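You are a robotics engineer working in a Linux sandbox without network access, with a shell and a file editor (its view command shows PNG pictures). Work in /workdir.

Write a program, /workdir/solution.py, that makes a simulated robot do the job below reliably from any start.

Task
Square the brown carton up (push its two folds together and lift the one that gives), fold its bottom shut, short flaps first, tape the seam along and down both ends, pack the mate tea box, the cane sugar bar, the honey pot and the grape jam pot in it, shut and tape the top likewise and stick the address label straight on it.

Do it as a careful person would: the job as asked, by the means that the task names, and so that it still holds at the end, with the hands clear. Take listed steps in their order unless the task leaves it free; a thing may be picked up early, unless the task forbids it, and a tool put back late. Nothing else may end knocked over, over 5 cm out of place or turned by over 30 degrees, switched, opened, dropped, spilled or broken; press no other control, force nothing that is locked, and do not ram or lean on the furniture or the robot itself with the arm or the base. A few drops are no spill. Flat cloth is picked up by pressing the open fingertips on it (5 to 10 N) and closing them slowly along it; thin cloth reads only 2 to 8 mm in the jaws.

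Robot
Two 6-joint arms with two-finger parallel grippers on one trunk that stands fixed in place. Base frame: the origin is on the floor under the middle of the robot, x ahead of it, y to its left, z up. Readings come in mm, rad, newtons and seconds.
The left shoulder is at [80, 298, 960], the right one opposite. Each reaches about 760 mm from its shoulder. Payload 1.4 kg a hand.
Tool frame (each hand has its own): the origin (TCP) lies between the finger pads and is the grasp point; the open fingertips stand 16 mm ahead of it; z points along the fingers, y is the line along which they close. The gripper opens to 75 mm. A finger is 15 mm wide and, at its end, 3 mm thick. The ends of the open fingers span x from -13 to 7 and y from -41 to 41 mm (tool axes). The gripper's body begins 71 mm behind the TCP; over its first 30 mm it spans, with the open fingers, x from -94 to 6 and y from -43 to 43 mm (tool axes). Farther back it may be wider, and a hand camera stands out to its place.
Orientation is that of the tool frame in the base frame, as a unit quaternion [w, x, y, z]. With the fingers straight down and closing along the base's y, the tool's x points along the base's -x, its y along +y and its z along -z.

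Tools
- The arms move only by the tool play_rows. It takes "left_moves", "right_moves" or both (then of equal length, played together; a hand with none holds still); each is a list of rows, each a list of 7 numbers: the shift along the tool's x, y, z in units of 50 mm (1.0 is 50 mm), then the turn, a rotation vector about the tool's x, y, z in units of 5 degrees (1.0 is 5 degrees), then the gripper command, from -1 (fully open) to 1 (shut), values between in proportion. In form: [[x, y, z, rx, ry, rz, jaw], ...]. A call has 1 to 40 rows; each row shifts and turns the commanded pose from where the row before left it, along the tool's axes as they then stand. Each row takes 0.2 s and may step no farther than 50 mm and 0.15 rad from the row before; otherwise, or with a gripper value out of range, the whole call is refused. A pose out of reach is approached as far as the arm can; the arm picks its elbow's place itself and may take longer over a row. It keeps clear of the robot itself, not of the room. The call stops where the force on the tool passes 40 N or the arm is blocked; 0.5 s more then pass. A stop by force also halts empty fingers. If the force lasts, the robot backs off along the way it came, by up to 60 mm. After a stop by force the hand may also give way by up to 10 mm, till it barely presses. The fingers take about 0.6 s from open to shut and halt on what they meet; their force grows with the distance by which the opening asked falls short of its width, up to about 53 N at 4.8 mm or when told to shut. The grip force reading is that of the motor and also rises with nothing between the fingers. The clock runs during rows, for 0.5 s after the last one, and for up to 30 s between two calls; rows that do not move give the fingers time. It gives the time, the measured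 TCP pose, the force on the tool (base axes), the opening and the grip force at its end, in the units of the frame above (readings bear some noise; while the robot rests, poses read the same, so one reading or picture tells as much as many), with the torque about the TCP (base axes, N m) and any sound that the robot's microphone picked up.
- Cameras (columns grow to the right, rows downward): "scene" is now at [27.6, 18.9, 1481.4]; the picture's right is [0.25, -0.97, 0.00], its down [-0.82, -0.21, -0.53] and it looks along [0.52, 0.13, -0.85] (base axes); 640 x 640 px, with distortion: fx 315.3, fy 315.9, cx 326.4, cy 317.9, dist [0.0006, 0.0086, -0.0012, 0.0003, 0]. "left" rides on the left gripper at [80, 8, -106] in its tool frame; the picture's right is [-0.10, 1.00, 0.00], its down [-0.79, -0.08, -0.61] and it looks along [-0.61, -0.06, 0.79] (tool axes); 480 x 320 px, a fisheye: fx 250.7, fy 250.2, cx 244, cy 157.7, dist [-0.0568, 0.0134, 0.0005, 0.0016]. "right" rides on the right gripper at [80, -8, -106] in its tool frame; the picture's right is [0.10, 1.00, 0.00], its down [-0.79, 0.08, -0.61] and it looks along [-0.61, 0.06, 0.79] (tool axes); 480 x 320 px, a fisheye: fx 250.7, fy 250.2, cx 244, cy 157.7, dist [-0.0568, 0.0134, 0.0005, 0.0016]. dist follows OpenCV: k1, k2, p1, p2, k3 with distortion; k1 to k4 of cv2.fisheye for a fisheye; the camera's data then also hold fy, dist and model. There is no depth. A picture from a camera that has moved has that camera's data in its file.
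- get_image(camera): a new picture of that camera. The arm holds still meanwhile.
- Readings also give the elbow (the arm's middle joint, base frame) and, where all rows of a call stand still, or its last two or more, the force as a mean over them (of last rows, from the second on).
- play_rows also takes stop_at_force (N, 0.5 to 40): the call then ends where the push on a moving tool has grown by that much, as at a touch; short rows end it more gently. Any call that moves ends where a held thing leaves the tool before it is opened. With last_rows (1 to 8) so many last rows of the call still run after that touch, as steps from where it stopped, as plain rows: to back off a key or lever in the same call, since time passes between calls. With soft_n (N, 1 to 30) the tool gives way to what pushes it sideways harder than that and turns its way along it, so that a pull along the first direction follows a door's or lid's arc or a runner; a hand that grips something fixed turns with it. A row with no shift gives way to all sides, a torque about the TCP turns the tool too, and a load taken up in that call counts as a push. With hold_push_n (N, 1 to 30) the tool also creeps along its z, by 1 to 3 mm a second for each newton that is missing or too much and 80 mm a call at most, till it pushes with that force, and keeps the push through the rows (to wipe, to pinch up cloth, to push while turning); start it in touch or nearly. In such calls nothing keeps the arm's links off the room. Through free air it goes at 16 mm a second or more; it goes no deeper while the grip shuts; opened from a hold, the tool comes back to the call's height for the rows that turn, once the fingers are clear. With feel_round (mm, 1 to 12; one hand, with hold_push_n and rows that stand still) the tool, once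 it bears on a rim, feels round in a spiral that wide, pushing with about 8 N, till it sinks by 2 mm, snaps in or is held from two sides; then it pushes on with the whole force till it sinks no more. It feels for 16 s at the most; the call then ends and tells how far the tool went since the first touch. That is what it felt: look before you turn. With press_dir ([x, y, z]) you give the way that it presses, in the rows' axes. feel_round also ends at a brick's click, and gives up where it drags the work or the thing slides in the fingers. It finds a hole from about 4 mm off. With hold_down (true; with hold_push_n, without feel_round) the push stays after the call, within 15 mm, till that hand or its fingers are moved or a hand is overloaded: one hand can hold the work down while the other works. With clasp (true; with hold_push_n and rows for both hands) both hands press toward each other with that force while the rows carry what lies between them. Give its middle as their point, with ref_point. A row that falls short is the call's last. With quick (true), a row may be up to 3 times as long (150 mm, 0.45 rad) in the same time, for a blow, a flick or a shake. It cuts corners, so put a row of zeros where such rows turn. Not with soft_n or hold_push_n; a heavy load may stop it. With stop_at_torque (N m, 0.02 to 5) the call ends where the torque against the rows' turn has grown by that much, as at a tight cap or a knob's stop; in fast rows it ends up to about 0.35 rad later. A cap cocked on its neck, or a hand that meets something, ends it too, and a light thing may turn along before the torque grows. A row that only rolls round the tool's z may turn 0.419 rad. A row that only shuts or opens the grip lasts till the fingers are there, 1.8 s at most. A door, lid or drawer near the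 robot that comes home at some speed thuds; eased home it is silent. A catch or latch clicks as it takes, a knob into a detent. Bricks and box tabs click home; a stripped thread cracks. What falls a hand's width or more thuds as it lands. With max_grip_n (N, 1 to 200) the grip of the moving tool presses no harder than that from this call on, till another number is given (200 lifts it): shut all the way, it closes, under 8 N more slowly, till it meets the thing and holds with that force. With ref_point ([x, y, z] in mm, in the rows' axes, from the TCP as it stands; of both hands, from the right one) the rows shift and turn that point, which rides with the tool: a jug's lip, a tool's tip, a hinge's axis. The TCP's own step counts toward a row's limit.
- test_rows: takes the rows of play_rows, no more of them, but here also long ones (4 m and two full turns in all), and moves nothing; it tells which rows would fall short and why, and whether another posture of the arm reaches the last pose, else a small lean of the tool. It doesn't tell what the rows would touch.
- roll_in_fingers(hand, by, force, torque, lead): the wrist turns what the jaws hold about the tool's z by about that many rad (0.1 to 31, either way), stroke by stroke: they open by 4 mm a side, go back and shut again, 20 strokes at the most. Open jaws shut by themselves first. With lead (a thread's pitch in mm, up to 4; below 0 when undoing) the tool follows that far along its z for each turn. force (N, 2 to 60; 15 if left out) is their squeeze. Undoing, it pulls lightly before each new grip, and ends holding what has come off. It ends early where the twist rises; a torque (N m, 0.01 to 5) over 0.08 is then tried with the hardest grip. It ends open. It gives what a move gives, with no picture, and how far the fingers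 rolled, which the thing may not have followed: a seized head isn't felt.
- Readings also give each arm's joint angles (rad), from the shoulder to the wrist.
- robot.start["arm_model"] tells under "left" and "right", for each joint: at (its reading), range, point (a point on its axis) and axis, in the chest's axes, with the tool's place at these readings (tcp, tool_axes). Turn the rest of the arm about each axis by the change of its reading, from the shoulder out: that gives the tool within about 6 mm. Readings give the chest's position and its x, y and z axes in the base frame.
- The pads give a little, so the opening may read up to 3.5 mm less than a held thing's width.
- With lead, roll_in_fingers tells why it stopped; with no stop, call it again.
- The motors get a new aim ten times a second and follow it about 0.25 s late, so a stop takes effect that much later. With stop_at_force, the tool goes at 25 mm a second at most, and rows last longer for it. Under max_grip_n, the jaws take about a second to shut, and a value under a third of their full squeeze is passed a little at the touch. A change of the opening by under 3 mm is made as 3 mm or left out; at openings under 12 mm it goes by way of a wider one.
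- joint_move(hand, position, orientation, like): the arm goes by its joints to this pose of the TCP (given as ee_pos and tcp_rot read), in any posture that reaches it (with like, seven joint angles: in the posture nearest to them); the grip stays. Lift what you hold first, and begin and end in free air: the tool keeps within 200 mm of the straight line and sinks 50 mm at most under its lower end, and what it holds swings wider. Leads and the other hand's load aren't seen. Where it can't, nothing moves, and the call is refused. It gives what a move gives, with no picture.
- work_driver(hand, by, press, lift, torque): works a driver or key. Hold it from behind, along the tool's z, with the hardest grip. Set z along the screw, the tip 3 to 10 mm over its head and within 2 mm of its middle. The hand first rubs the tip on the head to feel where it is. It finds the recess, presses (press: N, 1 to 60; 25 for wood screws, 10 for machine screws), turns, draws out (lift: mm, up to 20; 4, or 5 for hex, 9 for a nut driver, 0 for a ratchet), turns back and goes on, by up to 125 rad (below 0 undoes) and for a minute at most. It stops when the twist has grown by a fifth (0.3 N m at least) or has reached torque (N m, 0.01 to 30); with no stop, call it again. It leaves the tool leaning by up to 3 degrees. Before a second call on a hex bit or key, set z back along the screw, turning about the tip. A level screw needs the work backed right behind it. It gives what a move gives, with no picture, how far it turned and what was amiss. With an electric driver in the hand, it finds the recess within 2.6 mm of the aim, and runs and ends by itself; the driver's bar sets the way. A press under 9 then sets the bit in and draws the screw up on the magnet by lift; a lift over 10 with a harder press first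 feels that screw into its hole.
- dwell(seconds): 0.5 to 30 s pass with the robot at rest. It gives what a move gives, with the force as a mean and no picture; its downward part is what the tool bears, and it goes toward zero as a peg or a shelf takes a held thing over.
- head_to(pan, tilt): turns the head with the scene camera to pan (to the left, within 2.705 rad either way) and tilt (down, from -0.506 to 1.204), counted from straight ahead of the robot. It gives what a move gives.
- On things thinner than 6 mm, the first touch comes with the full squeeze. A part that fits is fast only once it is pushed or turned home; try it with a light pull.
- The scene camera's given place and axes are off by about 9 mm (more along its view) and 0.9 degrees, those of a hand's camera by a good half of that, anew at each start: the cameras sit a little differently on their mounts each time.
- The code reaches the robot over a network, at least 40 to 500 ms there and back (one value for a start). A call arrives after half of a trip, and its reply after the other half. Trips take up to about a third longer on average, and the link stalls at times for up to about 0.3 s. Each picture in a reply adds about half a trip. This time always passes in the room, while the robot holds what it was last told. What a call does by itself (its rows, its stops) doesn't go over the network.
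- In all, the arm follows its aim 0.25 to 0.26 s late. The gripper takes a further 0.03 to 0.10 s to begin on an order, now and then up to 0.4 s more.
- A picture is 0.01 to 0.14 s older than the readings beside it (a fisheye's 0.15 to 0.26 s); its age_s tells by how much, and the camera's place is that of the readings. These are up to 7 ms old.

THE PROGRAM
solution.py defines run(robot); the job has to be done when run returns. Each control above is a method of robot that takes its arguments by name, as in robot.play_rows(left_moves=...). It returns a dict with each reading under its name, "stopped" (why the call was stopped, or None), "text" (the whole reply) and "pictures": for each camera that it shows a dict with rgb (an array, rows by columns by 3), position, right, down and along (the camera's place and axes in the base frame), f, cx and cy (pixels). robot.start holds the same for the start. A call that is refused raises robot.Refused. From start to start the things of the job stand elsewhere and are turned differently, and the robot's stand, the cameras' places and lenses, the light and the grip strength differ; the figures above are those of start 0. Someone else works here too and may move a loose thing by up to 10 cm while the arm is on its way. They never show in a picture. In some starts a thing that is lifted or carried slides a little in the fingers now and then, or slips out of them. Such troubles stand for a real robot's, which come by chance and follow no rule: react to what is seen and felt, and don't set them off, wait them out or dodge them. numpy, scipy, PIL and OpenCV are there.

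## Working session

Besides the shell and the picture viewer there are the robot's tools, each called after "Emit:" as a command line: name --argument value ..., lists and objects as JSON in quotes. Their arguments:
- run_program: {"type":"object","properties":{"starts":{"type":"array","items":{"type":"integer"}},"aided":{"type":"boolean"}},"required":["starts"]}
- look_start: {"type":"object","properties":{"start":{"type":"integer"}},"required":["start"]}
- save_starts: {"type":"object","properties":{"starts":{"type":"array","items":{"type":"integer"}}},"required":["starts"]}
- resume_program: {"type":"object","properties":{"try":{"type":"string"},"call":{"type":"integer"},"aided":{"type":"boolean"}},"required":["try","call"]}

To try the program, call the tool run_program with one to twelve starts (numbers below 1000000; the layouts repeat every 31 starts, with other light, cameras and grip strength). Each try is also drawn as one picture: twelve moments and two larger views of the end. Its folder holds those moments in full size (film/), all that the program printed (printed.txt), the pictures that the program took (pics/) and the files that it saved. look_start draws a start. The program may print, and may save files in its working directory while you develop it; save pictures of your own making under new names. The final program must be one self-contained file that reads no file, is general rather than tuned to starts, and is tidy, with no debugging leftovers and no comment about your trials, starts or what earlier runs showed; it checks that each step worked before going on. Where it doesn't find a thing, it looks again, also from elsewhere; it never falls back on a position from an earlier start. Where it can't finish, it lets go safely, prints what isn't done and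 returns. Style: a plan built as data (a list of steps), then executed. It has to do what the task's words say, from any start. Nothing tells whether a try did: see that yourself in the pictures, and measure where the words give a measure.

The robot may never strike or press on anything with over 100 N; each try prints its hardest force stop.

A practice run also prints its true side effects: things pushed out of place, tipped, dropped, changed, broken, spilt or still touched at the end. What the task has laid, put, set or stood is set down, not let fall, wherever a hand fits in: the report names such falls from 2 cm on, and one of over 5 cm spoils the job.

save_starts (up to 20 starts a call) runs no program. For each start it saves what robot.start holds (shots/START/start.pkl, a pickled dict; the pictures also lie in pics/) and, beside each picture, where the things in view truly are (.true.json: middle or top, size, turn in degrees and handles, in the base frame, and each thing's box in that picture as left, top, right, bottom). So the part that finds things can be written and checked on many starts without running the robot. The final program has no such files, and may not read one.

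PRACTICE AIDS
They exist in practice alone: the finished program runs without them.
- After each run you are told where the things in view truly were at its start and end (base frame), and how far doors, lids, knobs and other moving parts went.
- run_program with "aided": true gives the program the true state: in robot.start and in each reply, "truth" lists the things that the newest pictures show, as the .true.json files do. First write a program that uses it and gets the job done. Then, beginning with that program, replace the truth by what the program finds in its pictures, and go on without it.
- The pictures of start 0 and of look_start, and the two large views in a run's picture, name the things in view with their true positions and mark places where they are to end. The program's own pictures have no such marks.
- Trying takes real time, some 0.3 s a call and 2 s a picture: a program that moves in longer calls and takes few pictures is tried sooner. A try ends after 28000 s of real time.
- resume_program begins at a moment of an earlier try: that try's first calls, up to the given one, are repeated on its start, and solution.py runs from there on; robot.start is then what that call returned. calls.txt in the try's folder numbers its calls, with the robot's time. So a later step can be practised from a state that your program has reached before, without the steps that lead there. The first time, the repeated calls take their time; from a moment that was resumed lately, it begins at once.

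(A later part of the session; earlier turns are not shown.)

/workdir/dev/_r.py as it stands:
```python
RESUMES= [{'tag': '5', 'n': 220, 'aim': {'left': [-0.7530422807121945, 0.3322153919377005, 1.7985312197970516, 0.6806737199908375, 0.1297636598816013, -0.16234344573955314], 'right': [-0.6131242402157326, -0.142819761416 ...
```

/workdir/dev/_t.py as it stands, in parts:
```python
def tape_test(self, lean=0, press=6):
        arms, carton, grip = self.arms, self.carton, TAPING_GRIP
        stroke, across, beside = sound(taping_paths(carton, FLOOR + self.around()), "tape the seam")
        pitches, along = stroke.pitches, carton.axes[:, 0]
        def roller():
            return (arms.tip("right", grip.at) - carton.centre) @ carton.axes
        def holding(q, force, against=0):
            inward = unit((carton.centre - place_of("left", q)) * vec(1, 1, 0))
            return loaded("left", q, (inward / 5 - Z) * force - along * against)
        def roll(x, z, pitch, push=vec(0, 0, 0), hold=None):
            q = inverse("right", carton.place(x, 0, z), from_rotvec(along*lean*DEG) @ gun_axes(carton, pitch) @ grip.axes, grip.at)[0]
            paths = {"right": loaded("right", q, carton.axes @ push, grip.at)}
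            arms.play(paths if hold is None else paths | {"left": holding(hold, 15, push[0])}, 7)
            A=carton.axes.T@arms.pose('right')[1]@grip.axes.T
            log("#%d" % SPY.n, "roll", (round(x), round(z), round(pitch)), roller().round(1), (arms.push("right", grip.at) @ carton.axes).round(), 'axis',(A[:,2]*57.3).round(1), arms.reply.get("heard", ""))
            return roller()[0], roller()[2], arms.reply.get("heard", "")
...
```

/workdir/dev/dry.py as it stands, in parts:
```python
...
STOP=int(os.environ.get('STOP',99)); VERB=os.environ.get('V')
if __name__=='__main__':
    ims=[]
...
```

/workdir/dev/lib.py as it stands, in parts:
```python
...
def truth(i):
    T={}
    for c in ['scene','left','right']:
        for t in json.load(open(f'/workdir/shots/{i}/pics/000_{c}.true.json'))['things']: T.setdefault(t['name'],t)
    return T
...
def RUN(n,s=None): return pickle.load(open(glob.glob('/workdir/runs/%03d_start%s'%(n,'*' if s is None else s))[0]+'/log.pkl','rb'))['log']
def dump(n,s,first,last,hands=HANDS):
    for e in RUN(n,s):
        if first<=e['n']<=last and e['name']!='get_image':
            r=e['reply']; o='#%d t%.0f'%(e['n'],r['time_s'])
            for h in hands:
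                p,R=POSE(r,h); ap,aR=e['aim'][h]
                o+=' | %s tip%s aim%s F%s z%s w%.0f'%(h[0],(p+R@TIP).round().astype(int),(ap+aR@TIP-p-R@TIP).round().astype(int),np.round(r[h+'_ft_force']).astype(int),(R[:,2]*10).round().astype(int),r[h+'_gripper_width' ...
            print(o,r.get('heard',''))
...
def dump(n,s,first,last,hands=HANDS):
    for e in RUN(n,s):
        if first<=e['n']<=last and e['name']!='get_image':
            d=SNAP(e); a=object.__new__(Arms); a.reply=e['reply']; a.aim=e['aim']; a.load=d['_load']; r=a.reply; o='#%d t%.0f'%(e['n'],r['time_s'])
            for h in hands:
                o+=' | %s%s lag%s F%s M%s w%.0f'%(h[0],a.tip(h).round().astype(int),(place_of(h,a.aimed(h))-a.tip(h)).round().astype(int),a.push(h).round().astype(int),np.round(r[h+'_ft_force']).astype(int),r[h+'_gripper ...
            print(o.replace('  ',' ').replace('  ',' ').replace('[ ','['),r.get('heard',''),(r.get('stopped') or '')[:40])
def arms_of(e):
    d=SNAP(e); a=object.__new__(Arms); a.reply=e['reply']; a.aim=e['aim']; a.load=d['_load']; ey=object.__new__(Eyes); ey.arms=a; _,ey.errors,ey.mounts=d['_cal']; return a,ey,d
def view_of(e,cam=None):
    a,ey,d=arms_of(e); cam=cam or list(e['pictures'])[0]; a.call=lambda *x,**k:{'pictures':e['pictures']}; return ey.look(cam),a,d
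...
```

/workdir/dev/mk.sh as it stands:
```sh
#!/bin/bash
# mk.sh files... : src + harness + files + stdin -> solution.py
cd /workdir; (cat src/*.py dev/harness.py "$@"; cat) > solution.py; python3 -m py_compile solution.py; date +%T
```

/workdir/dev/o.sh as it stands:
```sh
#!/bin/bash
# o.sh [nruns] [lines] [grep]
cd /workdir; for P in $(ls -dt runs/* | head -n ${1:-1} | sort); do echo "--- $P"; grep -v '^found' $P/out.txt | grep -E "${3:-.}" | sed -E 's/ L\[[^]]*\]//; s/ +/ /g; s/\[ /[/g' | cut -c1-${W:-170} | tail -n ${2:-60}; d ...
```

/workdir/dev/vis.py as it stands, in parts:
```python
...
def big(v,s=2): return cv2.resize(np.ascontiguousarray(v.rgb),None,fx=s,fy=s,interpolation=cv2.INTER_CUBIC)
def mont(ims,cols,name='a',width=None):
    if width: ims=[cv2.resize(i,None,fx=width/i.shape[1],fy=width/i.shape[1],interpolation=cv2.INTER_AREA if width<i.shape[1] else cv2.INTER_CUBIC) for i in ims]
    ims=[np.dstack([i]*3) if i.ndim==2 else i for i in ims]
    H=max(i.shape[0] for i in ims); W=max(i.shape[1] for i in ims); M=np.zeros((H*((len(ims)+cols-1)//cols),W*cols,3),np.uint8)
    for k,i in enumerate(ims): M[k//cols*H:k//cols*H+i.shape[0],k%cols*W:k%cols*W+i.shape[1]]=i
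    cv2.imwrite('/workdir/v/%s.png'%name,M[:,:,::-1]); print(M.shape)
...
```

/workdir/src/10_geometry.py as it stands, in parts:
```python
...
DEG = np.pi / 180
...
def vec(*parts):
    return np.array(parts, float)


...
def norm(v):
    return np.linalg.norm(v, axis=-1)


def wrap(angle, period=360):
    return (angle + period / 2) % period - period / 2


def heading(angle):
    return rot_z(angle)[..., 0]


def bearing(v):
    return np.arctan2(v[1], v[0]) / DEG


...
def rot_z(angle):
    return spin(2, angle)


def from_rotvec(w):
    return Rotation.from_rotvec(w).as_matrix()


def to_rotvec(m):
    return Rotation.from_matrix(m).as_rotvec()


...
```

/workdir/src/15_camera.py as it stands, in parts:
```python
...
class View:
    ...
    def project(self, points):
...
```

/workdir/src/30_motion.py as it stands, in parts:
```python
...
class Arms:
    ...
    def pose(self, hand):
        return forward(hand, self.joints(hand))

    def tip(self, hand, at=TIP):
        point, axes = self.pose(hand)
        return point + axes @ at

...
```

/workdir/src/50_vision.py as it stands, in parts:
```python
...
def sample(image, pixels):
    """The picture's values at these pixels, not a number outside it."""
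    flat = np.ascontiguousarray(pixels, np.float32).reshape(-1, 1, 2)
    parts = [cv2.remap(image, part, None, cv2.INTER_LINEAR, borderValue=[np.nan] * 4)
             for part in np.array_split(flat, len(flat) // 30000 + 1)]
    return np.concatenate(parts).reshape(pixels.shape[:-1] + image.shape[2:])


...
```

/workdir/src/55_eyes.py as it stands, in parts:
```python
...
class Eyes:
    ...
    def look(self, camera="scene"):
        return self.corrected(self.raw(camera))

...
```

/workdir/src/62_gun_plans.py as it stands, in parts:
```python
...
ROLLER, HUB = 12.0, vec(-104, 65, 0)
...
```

```bash
cd /workdir; ls -l --time-style=full-iso runs/09[78]*/out.txt runs/09[78]*/solution.py; dev/o.sh 2 30
```

```text
-rw-r--r-- 1 agent agent   1409 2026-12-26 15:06:15.843355861 +0000 runs/097_start5/out.txt
-rw-r--r-- 1 agent agent 139367 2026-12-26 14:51:24.234195904 +0000 runs/097_start5/solution.py
-rw-r--r-- 1 agent agent   1060 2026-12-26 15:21:26.663314957 +0000 runs/098_start1/out.txt
-rw-r--r-- 1 agent agent 139367 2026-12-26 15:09:25.657134517 +0000 runs/098_start1/solution.py
--- runs/097_start5
#223 roll (122, 6, 86) [124.7 1.7 8.5] [-0. 0. -0.] axis [0.1 -57.3 -0.2] 
#224 roll (125, 6, 86) [122.4 1.9 8.3] [-3. -0. -0.] axis [0.2 -57.3 -0.2] 
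#225 roll (122, 6, 86) [119.1 1.5 8. ] [-6. -0. -0.] axis [0.6 -57.3 -0. ] rip
#226 roll (119, 19, 86) [118.6 1.6 19.6] [-6. -1. 1.] axis [0.4 -57.3 -0.2] rip
#227 roll (119, 32, 86) [118.8 1.6 32.9] [-6. -1. 0.] axis [0.6 -57.3 -0.4] 
#228 roll (119, 44, 86) [118.5 1.8 44.2] [-6. -1. 1.] axis [0.5 -57.3 -0.3] rip
#229 roll (118, 58, 86) [114.7 0.4 59.8] [-2. 0. -1.] axis [0.5 -57.3 -0.2] 
#230 roll (113, 70, 83) [100. 2.7 69.6] [0. -0. 0.] axis [1.2 -57.3 0.3] 
#231 roll (97, 64, 80) [85.8 4.5 68.3] [0. -0. -2.] axis [1.3 -57.3 -0.5] 
#232 roll (95, 62, 80) [87.4 3.8 65. ] [0. -0. -3.] axis [1.1 -57.3 -0.2] 
#233 roll (93, 65, 80) [83.7 1.2 64.1] [-1. -0. -6.] axis [1. -57.3 0.3] 
#234 roll (75, 64, 80) [66.4 0.7 64.3] [-1. -0. -6.] axis [1. -57.3 0.2] 
#235 roll (52, 64, 80) [42.9 0.3 64.7] [-1. 0. -7.] axis [1. -57.3 0.3] 
#236 roll (30, 65, 80) [22.1 0.4 65.2] [-1. 0. -6.] axis [1.2 -57.3 0.3] 
#240 roll (0, 65, 65) [-8.1 3.2 65.4] [-0. -0. -5.] axis [0.8 -57.3 0.1] snap
#241 roll (-35, 65, 52) [-39.8 3.2 65.2] [-1. -1. -4.] axis [0.8 -57.3 0.1] 
#242 roll (-70, 65, 44) [-76. -0.1 64.9] [1. 2. -6.] axis [0.2 -57.3 0.4] 
--- runs/098_start1
#212 above C[451 8 866] yaw -25 up [0 0 57] l[-77 13 124] F[1 0 -1] 
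#214 settled C[451 8 866] yaw -25 up [0 0 57] l[-77 11 121] F[1 0 0] 
#216 press 75.0 C[451 8 866] yaw -25 up [0 0 57] corner 90 U[88 88 42 59] l[384 53 955] F[1 -1 -4] 
#217 C[451 8 866] yaw -25 up [0 0 57] l[-79 12 89] F[1 0 -4] 
#219 press 61.6 C[449 4 866] yaw -25 up [0 0 57] corner 90 U[89 89 54 76] l[385 55 941] F[1 -2 -8] 
#220 C[449 4 866] yaw -25 up [0 0 57] l[-80 19 75] F[2 -1 -8] 
#222 press 45.2 C[447 -1 866] yaw -24 up [0 0 57] corner 89 U[89 89 85 54] l[383 51 924] F[3 -2 -13] 
#223 C[447 -1 866] yaw -24 up [0 0 57] l[-79 22 58] F[3 -1 -13] 
#225 press 44.0 C[447 -1 866] yaw -24 up [0 0 57] corner 89 U[90 89 86 55] l[383 52 923] F[3 -2 -15] 
#226 C[447 -1 866] yaw -24 up [0 0 57] l[-79 22 57] F[3 -1 -15] 
#227 LOOK 0.95 C[445 1 868] yaw -24 up [0 0 57] corner 89 U[30 100 84 53] ERR [-2 2 1] -1 -1 [-60 11 -3 -2]
```

```bash
cd /workdir; sed -i "s/'axis',(A\[:,2\]\*57.3).round(1),/'axis',(A[:,2]*57.3).round(1)[[0,2]],SPY.T['red tape gun']['yaw'],SPY.T['red tape gun']['tilt'],/" dev/_t.py; dev/mk.sh dev/_r.py dev/_t.py <<'E'
def main(a):
    tape_test(JOB,-2.3,6)
E
```

```text
15:23:31
```

Emit:
resume_program --try "096_start5" --call 220 --aided true

```text
start 5: the program ran to its end; ended at 548 s after 23 calls; force stops 0; side effects: farm gun is still touched; picture: runs/099_start5/film.png
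truly, at the start (base frame, mm): brown carton middle [423.0, -1.0, 742.0], turned -76.0 degrees; mate tea box middle [645.0, 262.0, 761.0], turned -159.0 degrees; brown carton inside top [380.0, -11.0, 818.0], turned -76.0 degrees; cane sugar bar middle [397.0, 318.0, 758.0], turned 39.0 degrees; honey pot middle [362.0, -393.0, 763.0], turned 47.0 degrees; grape jam pot middle [581.0, -316.0, 763.0], turned 133.0 degrees; address label middle [689.0, 104.0, 815.0], turned -81.0 degrees; red tape gun middle [504.0, -516.0, 769.0], turned 2.0 degrees; brown carton right bottom flap middle [385.0, -201.0, 744.0], turned to -0.0 degrees (shut 90.0, open 0.0); brown carton back bottom flap middle [373.0, -167.0, 751.0], turned to 0.0 degrees (shut 90.0, open 0.0); brown carton right wall middle [468.0, -180.0, 744.0], turned to 2.0 degrees (shut 90.0, open 0.0)
truly, at the end (base frame, mm): brown carton middle [412.0, -91.0, 866.0], turned -27.0 degrees; mate tea box middle [583.0, 329.0, 761.0], turned -177.0 degrees; brown carton inside top [447.0, -23.0, 911.0], turned -27.0 degrees; cane sugar bar middle [397.0, 318.0, 758.0], turned 39.0 degrees; honey pot middle [362.0, -393.0, 763.0], turned 47.0 degrees; grape jam pot middle [637.0, -320.0, 763.0], turned 114.0 degrees; address label middle [689.0, 104.0, 815.0], turned -81.0 degrees; red tape gun middle [328.0, 58.0, 1068.0], turned -29.0 degrees; brown carton left bottom flap middle [382.0, 11.0, 913.0], turned to 89.9 degrees (shut 90.0, open 0.0); brown carton left wall middle [348.0, 28.0, 866.0], turned to 89.8 degrees (shut 90.0, open 0.0); brown carton back bottom flap middle [465.0, 11.0, 918.0], turned to 88.7 degrees (shut 90.0, open 0.0); brown carton front bottom flap middle [429.0, -58.0, 917.0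], turned to 90.2 degrees (shut 90.0, open 0.0); brown carton back wall middle [482.0, 45.0, 866.0], turned to 90.2 degrees (shut 90.0, open 0.0); brown carton left top flap middle [348.0, 28.0, 782.0], turned to 1.1 degrees (shut 90.0, open 0.0); brown carton back top flap middle [483.0, 45.0, 778.0], turned to -0.2 degrees (shut 90.0, open 0.0)
truly, parts that move: brown carton right bottom flap turns from 90 (shut) to 0 (open) degrees: -0 at the start, -0 to 90 on the way, 89.9 at the end; brown carton back bottom flap turns from 90 (shut) to 0 (open) degrees: 0 at the start, 0 to 88.7 on the way, 88.7 at the end; brown carton right wall turns from 90 (shut) to 0 (open) degrees: 2 at the start, 2 to 89.8 on the way, 89.8 at the end; brown carton left bottom flap turns from 90 (shut) to 0 (open) degrees: 90 at the start, 89.9 to 90 on the way, 89.9 at the end; brown carton left wall turns from 90 (shut) to 0 (open) degrees: 89.7 at the start, 89.7 to 89.8 on the way, 89.8 at the end; brown carton front bottom flap turns from 90 (shut) to 0 (open) degrees: 90.3 at the start, 90.2 to 90.3 on the way, 90.2 at the end; brown carton back wall turns from 90 (shut) to 0 (open) degrees: 90.3 at the start, 90.2 to 90.3 on the way, 90.2 at the end; brown carton left top flap turns from 90 (shut) to 0 (open) degrees: 1.1 at the start, 1.1 to 1.1 on the way, 1.1 at the end
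```

```bash
cd /workdir; dev/o.sh 1 30
```

```text
--- runs/099_start5
#223 roll (122, 6, 86) [124.3 3.1 8.3] [-0. -0. -0.] axis [0.2 1.9] -38.0 89 
#224 roll (124, 6, 86) [121.9 2.3 8.9] [-3. -0. -0.] axis [0.2 2.1] -39.0 89 
#225 roll (122, 6, 86) [119.1 1.5 8.3] [-6. -0. -1.] axis [0.6 2. ] -37.0 89 rip
#226 roll (119, 19, 86) [119.1 0.3 18.9] [-6. -0. 1.] axis [0.6 2.2] -39.0 89 
#227 roll (119, 32, 86) [119.2 0.6 31.4] [-6. -1. 1.] axis [0.4 2.1] -38.0 89 rip
#228 roll (119, 44, 86) [118.2 1.2 46.6] [-6. -0. 0.] axis [0.6 2. ] -36.0 89 
#229 roll (118, 58, 86) [86.6 -0.1 62.9] [0. 1. -2.] axis [2.9 2.2] -95.0 89 rip
#230 roll (113, 70, 83) [99.3 1.8 70.3] [0. -0. -0.] axis [1.3 2.3] -42.0 89 
#231 roll (97, 64, 80) [82.2 0.7 62.8] [0. 0. -1.] axis [1.4 2.7] -38.0 88 
#232 roll (95, 62, 80) [85.6 0.9 62.7] [0. 0. -3.] axis [0.9 2.4] -35.0 89 
#233 roll (93, 63, 80) [81.8 0.3 60.9] [-1. -0. -6.] axis [1.1 2.7] -35.0 89 rip
#234 roll (75, 61, 80) [66.9 -0.2 61.5] [-1. 0. -7.] axis [1.1 2.6] -34.0 89 rip
#235 roll (52, 62, 80) [44.9 0.5 61.5] [-1. -0. -7.] axis [1.2 2.4] -33.0 89 rip
#236 roll (30, 62, 80) [23.7 0.2 62.1] [-1. -0. -6.] axis [0.9 2.6] -34.0 89 rip
#240 roll (0, 62, 65) [-7.7 3. 62.9] [-0. 0. -6.] axis [0.8 2.3] -30.0 89 rip, rip
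#241 roll (-35, 63, 52) [-40.7 3.1 63. ] [-1. -1. -5.] axis [0.8 2.2] -29.0 89 rip
#242 roll (-70, 63, 44) [-77.2 2.7 63.5] [0. 0. -5.] axis [0.7 2.1] -29.0 89 rip
```

```bash
cd /workdir/dev; cat > gun_true.py <<'E'
from lib import *
from scipy.optimize import least_squares
CEN=vec(-132,55.5,0)
def true_gun(g,A0,H=vec(-92,-21,0)):
    d=np.subtract(g['handles'][0],g['centre'])
    def res(r):
        A=from_rotvec(r)@A0
        return np.r_[(A@H-d),wrap(bearing(A[:,0])-g['yaw'])*np.hypot(*A[:2,0])*1.0 if np.hypot(*A[:2,0])>.02 else 0,np.arccos(A[2,2])/DEG-g['tilt']]/np.r_[.5,.5,.5,max(.05,.3*np.hypot(*A[:2,0])),.3]
    A=from_rotvec(least_squares(res,np.zeros(3)).x)@A0
    return g['centre']-A@CEN,A
def carton_frame(T):
    c=T['brown carton']; R=rot_z(wrap(c['yaw']+27,180)-27); s=np.sign((vec(450,0,0)-c['centre'])@R[:,1]); return c['centre']+R[:,1]*77*s,R
if __name__=='__main__':
  for i in (0,1,5,9):
    g=truth(i).get('red tape gun')
    if g: print((np.subtract(g['handles'][0],g['centre'])@rot_z(g['yaw'])).round(1),g['centre'][2],end='; ')
  for run,s,ns in ((96,'5',(208,213,214,222,223,226,234,237,243,247,253)),(96,'10',(181,182,190,194,205,215)),(96,'1',(207,208,216,219)),(92,'9',(497,498,506,510,520,531,538)),(99,'5',(226,235,242))):
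    L=RUN(run,s); print()
    for e in L:
        if e['n'] in ns and e['T']['red tape gun']['n']==e['n']:
            a,ey,d=arms_of(e); p,A=a.tip('right',TAPING_GRIP.at),a.pose('right')[1]@TAPING_GRIP.axes.T
            tp,tA=true_gun(e['T']['red tape gun'],A); c,R=carton_frame(e['T'])
            if norm(tp-p)>40: continue
            print(run,s,e['n'],'true-model in gun frame',((tp-p)@A).round(),(to_rotvec(A.T@tA)/DEG).round(1),'true roller in carton',((tp-c)@R).round(),'lean %.1f'%(-tA[2,2]/DEG),'carton err',((d['carton'].centre-c)@R).round(),e['T']['red tape gun']['foot_top_z'][0])
E
python3 gun_true.py
```

```text
[-93.7 -17.7   0. ] 769.0; 
96 5 213 true-model in gun frame [-7. -5.  1.] [-0.2  0.  -0.3] true roller in carton [ 400. -325.  -97.] lean -57.3 carton err [-1. -0.  2.] 740.0
96 5 214 true-model in gun frame [-10.  -6.  -1.] [-0.3  0.1 -0.4] true roller in carton [ 400. -325.  -35.] lean -57.3 carton err [-1. -0.  2.] 801.0
96 5 222 true-model in gun frame [-10. -11.  -5.] [-0.9  1.6 -1.4] true roller in carton [150.  10.  27.] lean 2.0 carton err [-1.  8.  2.] 868.0
96 5 223 true-model in gun frame [-9. -8. -1.] [-2.5  1.5 -1.1] true roller in carton [116.   7.  18.] lean 1.6 carton err [-1.  8.  2.] 859.0
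96 5 226 true-model in gun frame [-8.  0. -3.] [-0.9  1.9  0.5] true roller in carton [119.   8.  30.] lean 1.9 carton err [0. 8. 2.] 871.0
96 5 234 true-model in gun frame [-10.  -7.  -3.] [-3.1  2.3 -0.9] true roller in carton [76. 11. 75.] lean 1.4 carton err [-0.  9.  2.] 916.0
96 5 237 true-model in gun frame [-9. -8. -4.] [-1.1  2.2 -1.1] true roller in carton [12. 14. 75.] lean 1.7 carton err [-1. 10.  2.] 916.0
96 5 243 true-model in gun frame [-7. -8. -6.] [ 0.8  2.2 -0.8] true roller in carton [-51.  18.  68.] lean 1.9 carton err [-1.  8.  2.] 913.0
96 5 247 true-model in gun frame [ -7. -10.  -5.] [-0.1  2.5 -0.9] true roller in carton [-116.   17.   63.] lean 1.0 carton err [-0.  9.  2.] 913.0
96 5 253 true-model in gun frame [-12. -15.  -6.] [-0.6  3.2 -1.9] true roller in carton [-141.   18.   26.] lean 1.0 carton err [-1. 10.  2.] 877.0

96 10 181 true-model in gun frame [-5. -7. -0.] [ 0.3 -0.1 -1.2] true roller in carton [ 419. -311.  -97.] lean -57.3 carton err [-2. -2.  2.] 740.0
96 10 182 true-model in gun frame [-5. -6. -5.] [ 0.3  0.4 -0.7] true roller in carton [ 415. -309.  -42.] lean -57.3 carton err [-2. -2.  2.] 795.0
96 10 190 true-model in gun frame [-12. -10.  -2.] [-2.8  0.5 -1.1] true roller in carton [146.  11.  27.] lean 1.0 carton err [-2. 10.  2.] 868.0
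96 10 194 true-model in gun frame [-9. -1.  1.] [-2.8  0.6  0.1] true roller in carton [115.   7.  29.] lean 0.7 carton err [-2. 10.  2.] 871.0
96 10 205 true-model in gun frame [-10.  -7.  -4.] [ 0.5  1.1 -1. ] true roller in carton [18. 14. 84.] lean 0.9 carton err [-2. 11.  2.] 926.0
96 10 215 true-model in gun frame [-9. -9. -3.] [ 0.3  1.4 -0.9] true roller in carton [-118.   17.   63.] lean 1.0 carton err [-1.  8.  2.] 913.0

96 1 207 true-model in gun frame [-5. -4.  1.] [-0.2 -0.1 -0.4] true roller in carton [ 386. -373.  -97.] lean -57.3 carton err [1. 1. 2.] 740.0
96 1 208 true-model in gun frame [-6. -4.  0.] [-0.2 -0.  -0.4] true roller in carton [ 385. -374.  -35.] lean -57.3 carton err [1. 1. 2.] 801.0
96 1 216 true-model in gun frame [ -8. -10.  -3.] [ 0.1 -0.1 -1.6] true roller in carton [154.  15.  24.] lean 0.3 carton err [ 3. 29.  2.] 866.0
96 1 219 true-model in gun frame [-8. -0. -2.] [ 2.4  0.  -0.3] true roller in carton [117.  19.  13.] lean 0.1 carton err [ 2. 29.  2.] 856.0

92 9 497 true-model in gun frame [-8. -8.  1.] [-0.1  0.3 -1.1] true roller in carton [ 385. -279.  -23.] lean -57.3 carton err [-3. -1.  0.] 740.0
92 9 498 true-model in gun frame [-9. -7. -1.] [ 0.2  0.4 -1. ] true roller in carton [ 384. -279.   36.] lean -57.3 carton err [-3. -1.  0.] 798.0
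92 9 506 true-model in gun frame [-12. -10.   2.] [-2.5  0.1 -2.1] true roller in carton [147.   2.  14.] lean 0.6 carton err [-3.  3.  0.] 782.0
92 9 510 true-model in gun frame [-10.  -2.   6.] [-2.7  0.1 -1.2] true roller in carton [113.  -4.  21.] lean 0.4 carton err [-3.  3.  0.] 789.0
92 9 520 true-model in gun frame [-11.  -6.   0.] [ 0.6  0.6 -1.5] true roller in carton [36.  5. 75.] lean 0.9 carton err [-3.  3.  0.] 842.0
92 9 531 true-model in gun frame [-7. -6. -1.] [ 0.5  0.5 -1. ] true roller in carton [-117.   10.   64.] lean 0.9 carton err [-3.  3.  0.] 839.0
92 9 538 true-model in gun frame [-13. -14.  -5.] [ 0.1  1.5 -2.4] true roller in carton [-141.   10.    4.] lean -0.1 carton err [-3.  3.  0.] 780.0

99 5 226 true-model in gun frame [-14.  -3.  -2.] [ 0.   1.6 -0.7] true roller in carton [116.   8.  34.] lean -0.6 carton err [0. 8. 2.] 876.0
99 5 235 true-model in gun frame [-14.  -7.  -3.] [ 0.6  1.6 -0.9] true roller in carton [36. 12. 76.] lean -0.7 carton err [-0.  9.  2.] 918.0
99 5 242 true-model in gun frame [-13.  -9.  -1.] [ 0.4  1.  -0.9] true roller in carton [-93.  15.  68.] lean -1.1 carton err [-1.  8.  2.] 915.0/workdir/dev/gun_true.py:8: RuntimeWarning: invalid value encountered in arccos
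  return np.r_[(A@H-d),wrap(bearing(A[:,0])-g['yaw'])*np.hypot(*A[:2,0])*1.0 if np.hypot(*A[:2,0])>.02 else 0,np.arccos(A[2,2])/DEG-g['tilt']]/np.r_[.5,.5,.5,max(.05,.3*np.hypot(*A[:2,0])),.3]
```

```bash
cd /workdir; sed -i "s/def tape_test(self, lean=0, press=6):/def tape_test(self, lean=0, press=6, dy=0):/; s/q = inverse(\"right\", carton.place(x, 0, z), from_rotvec/q = inverse(\"right\", carton.place(x, dy, z), from_rotvec/" dev/_t.py; dev/mk.sh dev/_r.py dev/_t.py <<'E'
def main(a):
    tape_test(JOB,1.5,10,-12)
E
```

```text
15:28:24
```

Emit:
resume_program --try "096_start5" --call 220 --aided true

```text
start 5: the program ran to its end; ended at 550 s after 23 calls; force stops 0; side effects: farm gun is still touched; picture: runs/100_start5/film.png
truly, at the start (base frame, mm): brown carton middle [423.0, -1.0, 742.0], turned -76.0 degrees; mate tea box middle [645.0, 262.0, 761.0], turned -159.0 degrees; brown carton inside top [380.0, -11.0, 818.0], turned -76.0 degrees; cane sugar bar middle [397.0, 318.0, 758.0], turned 39.0 degrees; honey pot middle [362.0, -393.0, 763.0], turned 47.0 degrees; grape jam pot middle [581.0, -316.0, 763.0], turned 133.0 degrees; address label middle [689.0, 104.0, 815.0], turned -81.0 degrees; red tape gun middle [504.0, -516.0, 769.0], turned 2.0 degrees; brown carton right bottom flap middle [385.0, -201.0, 744.0], turned to -0.0 degrees (shut 90.0, open 0.0); brown carton back bottom flap middle [373.0, -167.0, 751.0], turned to 0.0 degrees (shut 90.0, open 0.0); brown carton right wall middle [468.0, -180.0, 744.0], turned to 2.0 degrees (shut 90.0, open 0.0)
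truly, at the end (base frame, mm): brown carton middle [413.0, -89.0, 866.0], turned -27.0 degrees; mate tea box middle [583.0, 329.0, 761.0], turned -177.0 degrees; brown carton inside top [448.0, -21.0, 911.0], turned -27.0 degrees; cane sugar bar middle [397.0, 318.0, 758.0], turned 39.0 degrees; honey pot middle [362.0, -393.0, 763.0], turned 47.0 degrees; grape jam pot middle [637.0, -320.0, 763.0], turned 114.0 degrees; address label middle [689.0, 104.0, 815.0], turned -81.0 degrees; red tape gun middle [321.0, 36.0, 1065.0], turned -26.0 degrees; brown carton left bottom flap middle [383.0, 13.0, 913.0], turned to 90.0 degrees (shut 90.0, open 0.0); brown carton left wall middle [349.0, 31.0, 866.0], turned to 89.7 degrees (shut 90.0, open 0.0); brown carton front bottom flap middle [430.0, -55.0, 917.0], turned to 90.3 degrees (shut 90.0, open 0.0); brown carton back bottom flap middle [466.0, 13.0, 918.0], turned to 89.3 degrees (shut 90.0, open 0.0); brown carton back wall middle [484.0, 47.0, 866.0], turned to 90.3 degrees (shut 90.0, open 0.0); brown carton left top flap middle [349.0, 30.0, 781.0], turned to 1.1 degrees (shut 90.0, open 0.0); brown carton front top flap middle [413.0, -89.0, 778.0], turned to -0.2 degrees (shut 90.0, open 0.0); brown carton back top flap middle [483.0, 46.0, 778.0], turned to 1.8 degrees (shut 90.0, open 0.0)
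truly, parts that move: brown carton right bottom flap turns from 90 (shut) to 0 (open) degrees: -0 at the start, -0 to 90 on the way, 90 at the end; brown carton back bottom flap turns from 90 (shut) to 0 (open) degrees: 0 at the start, 0 to 89.3 on the way, 89.3 at the end; brown carton right wall turns from 90 (shut) to 0 (open) degrees: 2 at the start, 2 to 89.7 on the way, 89.7 at the end; brown carton left bottom flap turns from 90 (shut) to 0 (open) degrees: 90 at the start, 90 to 90 on the way, 90 at the end; brown carton left wall turns from 90 (shut) to 0 (open) degrees: 89.7 at the start, 89.7 to 89.7 on the way, 89.7 at the end; brown carton front bottom flap turns from 90 (shut) to 0 (open) degrees: 90.3 at the start, 90.3 to 90.3 on the way, 90.3 at the end; brown carton back wall turns from 90 (shut) to 0 (open) degrees: 90.3 at the start, 90.2 to 90.3 on the way, 90.3 at the end; brown carton left top flap turns from 90 (shut) to 0 (open) degrees: 1.1 at the start, 1.1 to 1.1 on the way, 1.1 at the end
```

```bash
cd /workdir; dev/o.sh 1 30
```

```text
--- runs/100_start5
#223 roll (122, 6, 86) [124.6 -9.1 8.4] [-0. -0. -0.] axis [0.3 -1.9] 3.0 93 
#224 roll (125, 6, 86) [122.1 -9.7 9. ] [-3. -0. -0.] axis [0.6 -1.7] 3.0 93 rip
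#225 roll (122, 6, 86) [119.6 -10.6 8. ] [-6. -0. -0.] axis [0.7 -1.6] 1.0 93 rip
#226 roll (120, 19, 86) [119.3 -10.9 19.8] [-6. -0. 1.] axis [0.5 -1.6] 0.0 93 
#227 roll (119, 32, 86) [119.6 -11.1 31.5] [-6. -1. 1.] axis [0.4 -1.6] -1.0 93 rip
#228 roll (120, 44, 86) [119.6 -10.5 44.5] [-6. -1. 1.] axis [0.5 -1.7] 0.0 93 
#229 roll (120, 58, 86) [96.2 -10.9 62.2] [-0. 0. -2.] axis [2.3 -1.7] 31.0 93 rip
#230 roll (115, 70, 83) [100.7 -11.2 69.4] [0. 0. -0.] axis [1.4 -1.2] -5.0 92 
#231 roll (99, 64, 80) [82.8 -10.8 62.8] [0. 0. -2.] axis [1.4 -1.1] -12.0 92 
#232 roll (97, 62, 80) [85.2 -10.6 61.5] [0. 0. -3.] axis [1.2 -1.2] -12.0 92 
#233 roll (95, 62, 80) [82.3 -13.2 57.8] [-1. -0. -10.] axis [1.2 -0.8] -12.0 93 rip
#234 roll (75, 58, 80) [72.1 -12.9 57.9] [-1. 0. -11.] axis [0.3 -1.3] -13.0 93 
#235 roll (52, 58, 80) [52.1 -13.9 58.2] [-1. 1. -11.] axis [0.1 -1.2] -14.0 93 rip
#236 roll (30, 58, 80) [30.7 -14.5 58.7] [-2. 1. -11.] axis [-0.1 -1. ] -15.0 93 rip
#240 roll (0, 59, 65) [-3.7 -11.1 59.2] [-1. -0. -10.] axis [0.5 -1.3] -22.0 93 rip, rip
#241 roll (-35, 59, 52) [-35.3 -11.2 60.1] [-1. -1. -8.] axis [-0. -1.2] -25.0 93 rip
#242 roll (-70, 60, 44) [-71.6 -12.1 60.9] [-0. 0. -9.] axis [-0.3 -1.4] -26.0 92 rip, rip
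```

```bash
cd /workdir/dev; cat > _t2.py <<'E'
from vis import *
from gun_true import *
ims=[]
for run,s,n in ((96,'5',229),(96,'5',241),(92,'9',513),(96,'10',197)):
    e=[e for e in RUN(run,s) if e['n']==n][0]; v,a,d=view_of(e); p,A=a.tip('right',TAPING_GRIP.at),a.pose('right')[1]@TAPING_GRIP.axes.T
    S=5; im=big(v,S); 
    def curve(P,col): cv2.polylines(im,[(((v.project(p+P@A.T)+.5)*S-.5)*16).astype(np.int32)],False,col,1,cv2.LINE_AA,4)
    for z in (-24,24):
        curve(HUB+heading(np.arange(0,361,10))*53+Z*z,(0,255,255)); curve(heading(np.arange(0,361,20))*12+Z*z,(255,0,255))
    u=((v.project(p+A@vec(-70,30,0)))*S).astype(int); ims.append(im[u[1]-250:u[1]+250,u[0]-140:u[0]+140])
mont(ims,4)
E
python3 _t2.py; cd ..; python3 - <<'E'
import pickle,glob
from PIL import Image
im=Image.open('/workdir/runs/099_start5/film.png'); print(im.size)
print(sorted(glob.glob('/workdir/runs/099_start5/film/*')))
E
```

```text
(500, 1120, 3)
(1280, 1000)
['/workdir/runs/099_start5/film/00_497s.png', '/workdir/runs/099_start5/film/01_497s.png', '/workdir/runs/099_start5/film/02_498s.png', '/workdir/runs/099_start5/film/03_498s.png', '/workdir/runs/099_start5/film/04_498s.png', '/workdir/runs/099_start5/film/05_526s.png', '/workdir/runs/099_start5/film/06_526s.png', '/workdir/runs/099_start5/film/07_547s.png', '/workdir/runs/099_start5/film/08_547s.png', '/workdir/runs/099_start5/film/09_547s.png', '/workdir/runs/099_start5/film/10_548s.png', '/workdir/runs/099_start5/film/11_548s.png']
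```

View /workdir/v/a.png

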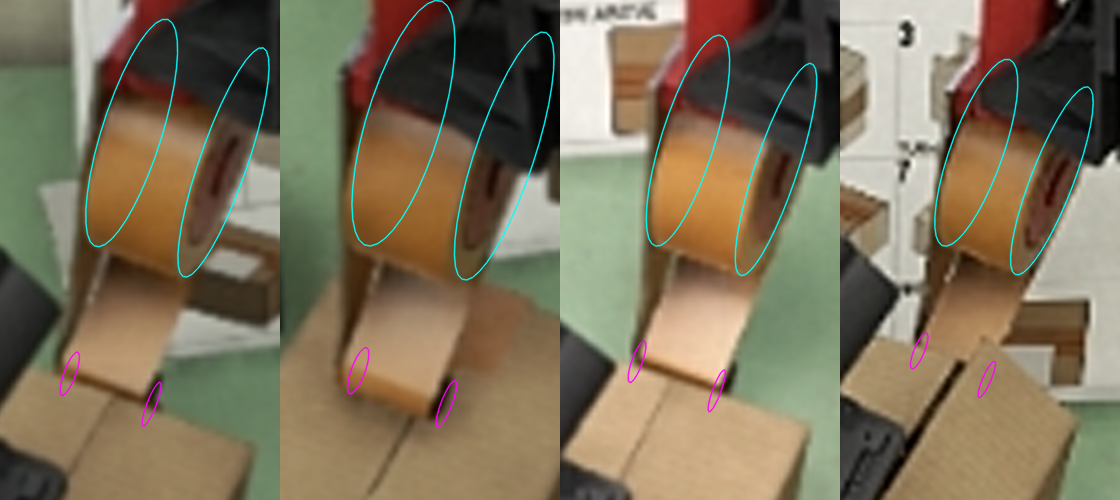

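```bash
cd /workdir/dev; cat > _t2.py <<'E'
from vis import *
ims=[]
for run,s,n in ((96,'5',229),(96,'5',241),(92,'9',513),(96,'10',197),(96,'1',223)):
    e=[e for e in RUN(run,s) if e['n']==n][0]; a,ey,d=arms_of(e); a.load={'left':None,'right':None}; a.call=lambda *x,**k:{'pictures':e['pictures']}; v=ey.look(); p,A=a.tip('right',TAPING_GRIP.at),a.pose('right')[1]@TAPING_GRIP.axes.T
    S=4; u=v.project(p+A@vec(-60,30,0)).astype(int); c=lambda im:cv2.resize(np.ascontiguousarray(im[u[1]-45:u[1]+40,u[0]-27:u[0]+27]),None,fx=S,fy=S,interpolation=cv2.INTER_CUBIC)
    o=np.nan_to_num(v.tones[...,0]-v.tones[...,1])
    ims.append(np.vstack([c(v.rgb),np.dstack([c(np.clip(o*160,0,255).astype(np.uint8))]*3)]))
    print(n,*[np.round(np.nanmedian(sample(v.tones,v.project(p+(P+Z*np.arange(-15,16,3)[:,None])@A.T)),0),2).tolist() for P in (HUB+heading(-90)*53,HUB+heading(-60)*53,vec(-30,-2,0),vec(-10,-10,0),vec(5,-11,0))])
mont(ims,5)
E
python3 _t2.py
```

```text
229 [0.6100000143051147, -0.5799999833106995, -0.4699999988079071] [0.5799999833106995, -0.41999998688697815, -0.7200000286102295] [0.3700000047683716, -0.03999999910593033, 0.029999999329447746] [0.4699999988079071, -0.23000000417232513, -0.5400000214576721] [0.3499999940395355, -0.07000000029802322, -0.2199999988079071]
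241 [0.6200000047683716, -0.6000000238418579, -0.5400000214576721] [0.5899999737739563, -0.44999998807907104, -0.6499999761581421] [0.36000001430511475, -0.029999999329447746, 0.019999999552965164] [0.550000011920929, -0.38999998569488525, -0.38999998569488525] [0.46000000834465027, -0.2199999988079071, -0.6100000143051147]
513 [0.5699999928474426, -0.6100000143051147, -0.6000000238418579] [0.5, -0.3100000023841858, -0.7599999904632568] [0.28999999165534973, -0.019999999552965164, 0.019999999552965164] [0.3499999940395355, -0.1599999964237213, -0.3799999952316284] [0.28999999165534973, -0.10000000149011612, -0.1599999964237213]
197 [0.5699999928474426, -0.5600000023841858, -0.5099999904632568] [0.5299999713897705, -0.4000000059604645, -0.7699999809265137] [0.3799999952316284, -0.11999999731779099, -0.17000000178813934] [0.30000001192092896, -0.07000000029802322, -0.14000000059604645] [0.30000001192092896, -0.07999999821186066, -0.14000000059604645]
223 [0.6100000143051147, -0.5400000214576721, -0.38999998569488525] [0.5699999928474426, -0.3499999940395355, -0.8799999952316284] [0.5299999713897705, -0.2199999988079071, -0.5699999928474426] [0.4099999964237213, -0.10000000149011612, -0.7400000095367432] [0.4000000059604645, -0.11999999731779099, -0.699999988079071]
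(680, 1080, 3)
```

View /workdir/v/a.png

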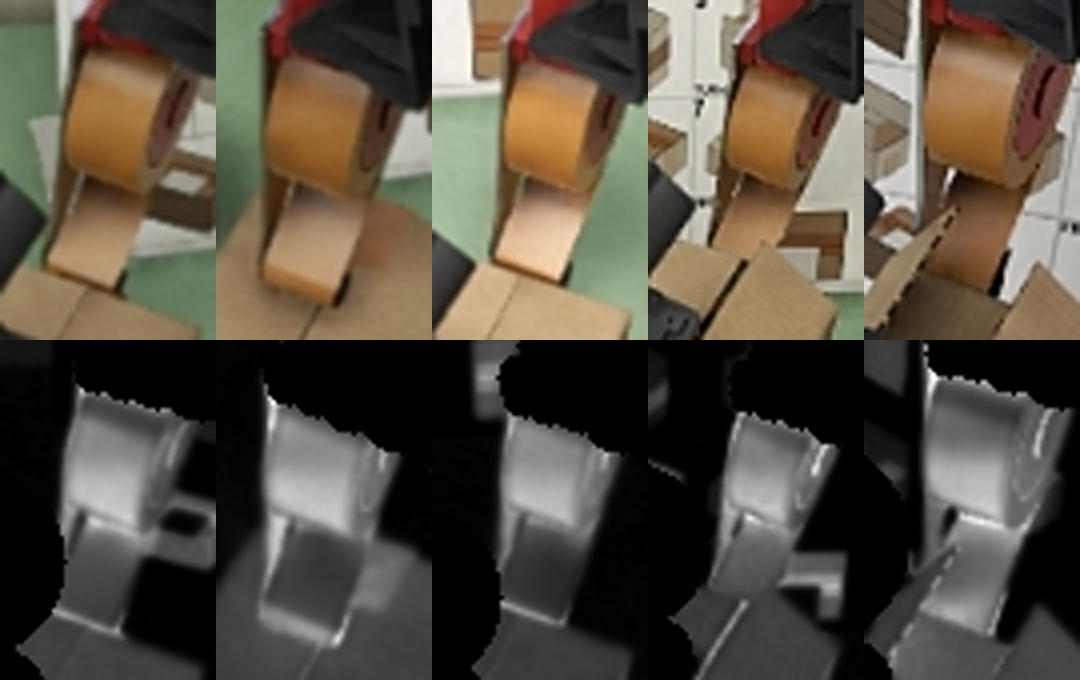

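```bash
cd /workdir; for s in 13 17; do grep -v MOVED runs/096_start$s/out.txt | tail -22 | cut -c1-175; done; grep -hE "squeeze|lifted|table|left alone" runs/096_start{1,5,10}/out.txt | cut -c1-150; cd dev; python3 -c "
from lib import *
dump(96,'13',105,109); dump(96,'17',121,140)"
```

```text
hold 51.2
#57 down [-1. -0. -1.] C[474 -37 747] yaw 4 up [  4 -57   0]  r[-110   65  320] F[ 0 -1  0] 
#59 down [1. 1. 1.] C[474 -37 747] yaw 4 up [  4 -57   0]  r[-109   53  319] F[ 0 -1  0] 
#61 down [ 1. -1.  1.] C[474 -37 747] yaw 4 up [  4 -57   0]  r[-108   27  321] F[ 0 -1  0] 
#63 set C[474 -37 747] yaw 4 up [  4 -57   0]  r[-109   21  321] F[ 0 -1  0] 
locate jam [ 495.4 -237.6    0. ] 0.87 [-2.6  1.4  0. ]
glance jam [ 496. -241.   -0.] 0.74 [-2. -2. -0.]
hold 51.2
hold 51.2
hold 51.2
#79 down [-1. -1. -2.] C[472 -37 747] yaw 5 up [  5 -57   0]  r[ 36  61 333] F[0 0 0] 
#81 down [ 0. -2.  1.] C[472 -37 747] yaw 5 up [  5 -57   0]  r[ 37  52 334] F[0 0 0] 
#84 down [-1. -0. -1.] C[472 -37 747] yaw 5 up [  5 -57   0]  r[ 36  23 332] F[0 0 0] 
#86 set C[472 -37 747] yaw 5 up [  5 -57   0]  r[ 38  20 332] F[ 0 -1  0] 
== #88 clear_away done t=176 cpu 16
#94 nudged C[ 469 -109  745] yaw -15 up [-15 -55   0] corner 2 U[0 0 0 0] L[0 0 0 0] C[466 -82 747] yaw -15 up [-15 -55   0] corner 2 U[0 0 0 0] L[0 0 0 0] l[580  18 740] F[ 2
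#97 LOOK 0.97 C[463 -92 744] yaw -18 up [-17 -55   0] corner 2 U[0 0 0 0] L[0 0 0 0] ERR [ 1 -1  7] -0 0 [0 0 0 0]
#102 nudged C[397 -57 744] yaw -43 up [-39 -42   0] corner 2 U[0 0 0 0] L[0 0 0 0] C[431 -49 747] yaw -50 up [-44 -37   0] corner 2 U[0 0 0 0] L[0 0 0 0] r[ 482 -255  738] F[-
#105 LOOK 0.97 C[428 -52 741] yaw -52 up [-45 -36   0] corner 2 U[0 0 0 0] L[0 0 0 0] ERR [ 3 -4 -6] 1 0 [0 0 0 0]
== #105 shift_flat done t=224 cpu 9
#108 STOP stopped in row 10 (left hand): the force on the tool passed its limit at 40 N (the readings are from after the stop); the commanded pose is now the measured one
CRASH Trouble('an arm was stopped on its way') [('main', 2255), ('do', 2224), ('square_up', 1709), ('play', 460)]
hold 51.2
hold 51.2
hold 51.2
#108 down [-0. -0. -0.] C[523  56 746] yaw -73 up [-55 -17  -1]  r[377  64  54] F[0 0 0] 
#111 down [ 1. -0.  0.] C[523  56 746] yaw -73 up [-55 -17  -1]  r[377  52  54] F[ 0 -1  0] 
#115 down [-1. -0. -1.] C[523  56 746] yaw -73 up [-55 -17  -1]  r[376  25  56] F[0 0 0] 
#117 set C[523  56 746] yaw -73 up [-55 -17  -1]  r[378  21  56] F[ 0 -1  0] 
== #119 clear_away done t=191 cpu 20
== #119 shift_flat done t=191 cpu 0
table 741.0
#127 lifted C[517  69 772] yaw -73 up [-55 -17   0] corner 2 U[0 0 0 0] L[0 0 0 0] l[458 242 739] F[ 2 -6 -2] r[ 573 -102  797] F[-2  5  0] 
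squeeze 9 366.5 364.5 797.0
squeeze 11 364.5 363.5 800.0
squeeze 13 363.5 362.1 800.0
squeeze 15 362.1 360.4 802.0
squeeze 17 360.4 359.0 801.0
squeeze 19 359.0 357.8 800.0
squeeze 21 357.8 356.8 799.0
squeeze 23 356.8 354.8 799.0
squeeze 25 354.8 353.3 799.0
#137 STOP stopped in row 2 (right hand): the arm was blocked; the commanded pose is now the measured one
CRASH Trouble('an arm was stopped on its way') [('do', 2224), ('square_up', 1720), ('gives', 1704), ('play', 460)]
table 740.6
#100 lifted C[435 -72 773] yaw -93 up [-57   3  -1] corner 2 U[0 0 0 0] L[0 0 0 0] l[408 110 740] F[ 0 -5 -2] r[ 394 -251  801] F[0 5 0] 
squeeze 9 366.0 365.2 802.0
squeeze 11 365.2 364.3 804.0
squeeze 13 364.3 359.2 804.0
#112 left alone C[436 -52 800] yaw -95 up [-57   5   0] corner 48 U[0 0 0 0] L[0 0 0 0] l[409 135 746] F[0 0 0] r[ 396 -233  869] F[0 0 1] 
table 740.8
#105 lifted C[437 -58 773] yaw -76 up [-56 -13   0] corner 2 U[0 0 0 0] L[0 0 0 0] l[387 117 742] F[ 2 -6 -3] r[ 480 -232  801] F[-2  5  0] 
squeeze 9 366.4 364.9 802.0
squeeze 11 364.9 364.1 804.0
squeeze 13 364.1 362.9 804.0
squeeze 15 362.9 354.5 805.0
#118 left alone C[433 -46 803] yaw -77 up [-56 -13   0] corner 53 U[0 0 0 0] L[0 1 0 0] l[378 139 747] F[0 1 1] r[ 479 -216  871] F[0 0 0] 
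table 738.2
#73 lifted C[519 -31 773] yaw -89 up [-57  -1  -1] corner 2 U[0 0 0 0] L[0 0 0 0] l[470 148 741] F[ 1 -6 -3] r[ 492 -211  800] F[-1  5  0] 
squeeze 9 364.6 363.3 801.0
squeeze 11 363.3 361.8 803.0
squeeze 13 361.8 360.1 805.0
squeeze 15 360.1 351.0 809.0
#86 left alone C[518 -12 796] yaw -91 up [-57   1   0] corner 44 U[0 0 0 1] L[0 0 0 0] l[471 171 745] F[0 1 0] r[ 493 -195  868] F[0 0 1] 
#106 t234 | l[263 443 1030] lag[-3 -2 0] F[0 0 1] M[1 0 0] w0 | r[574 -191 826] lag[2 0 -3] F[0 0 0] M[-7 1 0] w0  
#107 t240 | l[328 126 814] lag[-1 -3 -1] F[2 -1 -2] M[-1 1 1] w0 | r[575 -191 827] lag[1 0 -4] F[0 0 -1] M[-1 0 0] w0  
#108 t243 | l[323 127 743] lag[-5 2 -12] F[11 -6 -17] M[-1 0 1] w0 | r[572 -194 743] lag[-1 -1 -11] F[1 1 -4] M[0 0 -1] w0  stopped in row 10 (left hand): the force
#121 t197 | l[458 244 818] lag[3 0 -1] F[0 0 0] M[-1 0 1] w0 | r[591 -137 824] lag[-2 2 -1] F[0 0 -1] M[2 0 1] w0  
#122 t199 | l[458 246 738] lag[0 1 -3] F[1 0 -1] M[2 1 1] w0 | r[584 -138 741] lag[-2 -1 -12] F[1 1 -3] M[-2 0 4] w0  
#123 t200 | l[458 247 738] lag[0 1 -3] F[0 0 -1] M[-2 0 2] w0 | r[586 -138 743] lag[3 2 5] F[0 0 0] M[0 -1 0] w0  
#124 t202 | l[458 244 739] lag[1 -2 -2] F[1 -1 -1] M[0 0 0] w0 | r[578 -111 744] lag[-1 3 5] F[0 0 1] M[3 0 -3] w0  
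#125 t203 | l[458 242 739] lag[4 -16 3] F[2 -5 -2] M[-4 4 1] w0 | r[574 -107 745] lag[-13 24 8] F[-1 4 1] M[0 -4 -1] w0  
#126 t206 | l[458 242 739] lag[5 -19 4] F[2 -6 -2] M[-4 5 1] w0 | r[573 -102 797] lag[-23 34 9] F[-2 5 0] M[3 -5 0] w0  
#128 t208 | l[458 241 739] lag[6 -25 6] F[3 -7 -3] M[-3 7 3] w0 | r[571 -101 797] lag[-29 43 10] F[-3 7 0] M[-2 -7 0] w0  
#129 t209 | l[458 241 739] lag[7 -31 8] F[3 -9 -3] M[-2 10 3] w0 | r[571 -100 800] lag[-37 51 7] F[-3 9 -1] M[8 -9 1] w0  
#130 t210 | l[458 240 739] lag[8 -38 11] F[4 -11 -4] M[-5 11 2] w0 | r[570 -99 800] lag[-45 60 8] F[-3 11 -1] M[1 -10 1] w0  
#131 t211 | l[458 240 739] lag[8 -44 13] F[4 -13 -4] M[-4 13 3] w0 | r[570 -97 802] lag[-53 67 8] F[-4 13 -2] M[5 -13 1] w0  
#132 t212 | l[458 239 739] lag[9 -50 16] F[5 -14 -5] M[-4 14 3] w0 | r[570 -96 801] lag[-62 75 10] F[-5 14 -2] M[3 -14 3] w0  
#133 t213 | l[458 239 739] lag[9 -56 19] F[6 -16 -5] M[-4 16 5] w0 | r[569 -96 800] lag[-71 83 13] F[-6 16 -2] M[7 -16 2] w0  
#134 t214 | l[458 239 739] lag[10 -63 22] F[6 -18 -5] M[-8 16 3] w0 | r[569 -95 799] lag[-79 90 15] F[-7 18 -2] M[7 -17 4] w0  
#135 t214 | l[458 238 740] lag[10 -69 24] F[7 -20 -6] M[-6 19 5] w0 | r[568 -94 799] lag[-87 97 17] F[-7 19 -2] M[9 -20 2] w0  
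#136 t215 | l[458 237 740] lag[10 -74 27] F[7 -21 -6] M[-8 21 5] w0 | r[566 -94 799] lag[-94 104 19] F[-8 21 -3] M[6 -21 3] w0  
#137 t217 | l[459 218 742] lag[8 -61 27] F[6 -18 -2] M[-1 1 0] w0 | r[544 -46 826] lag[-81 64 -5] F[-7 16 -5] M[0 -1 0] w0  stopped in row 2 (right hand): the arm w
```

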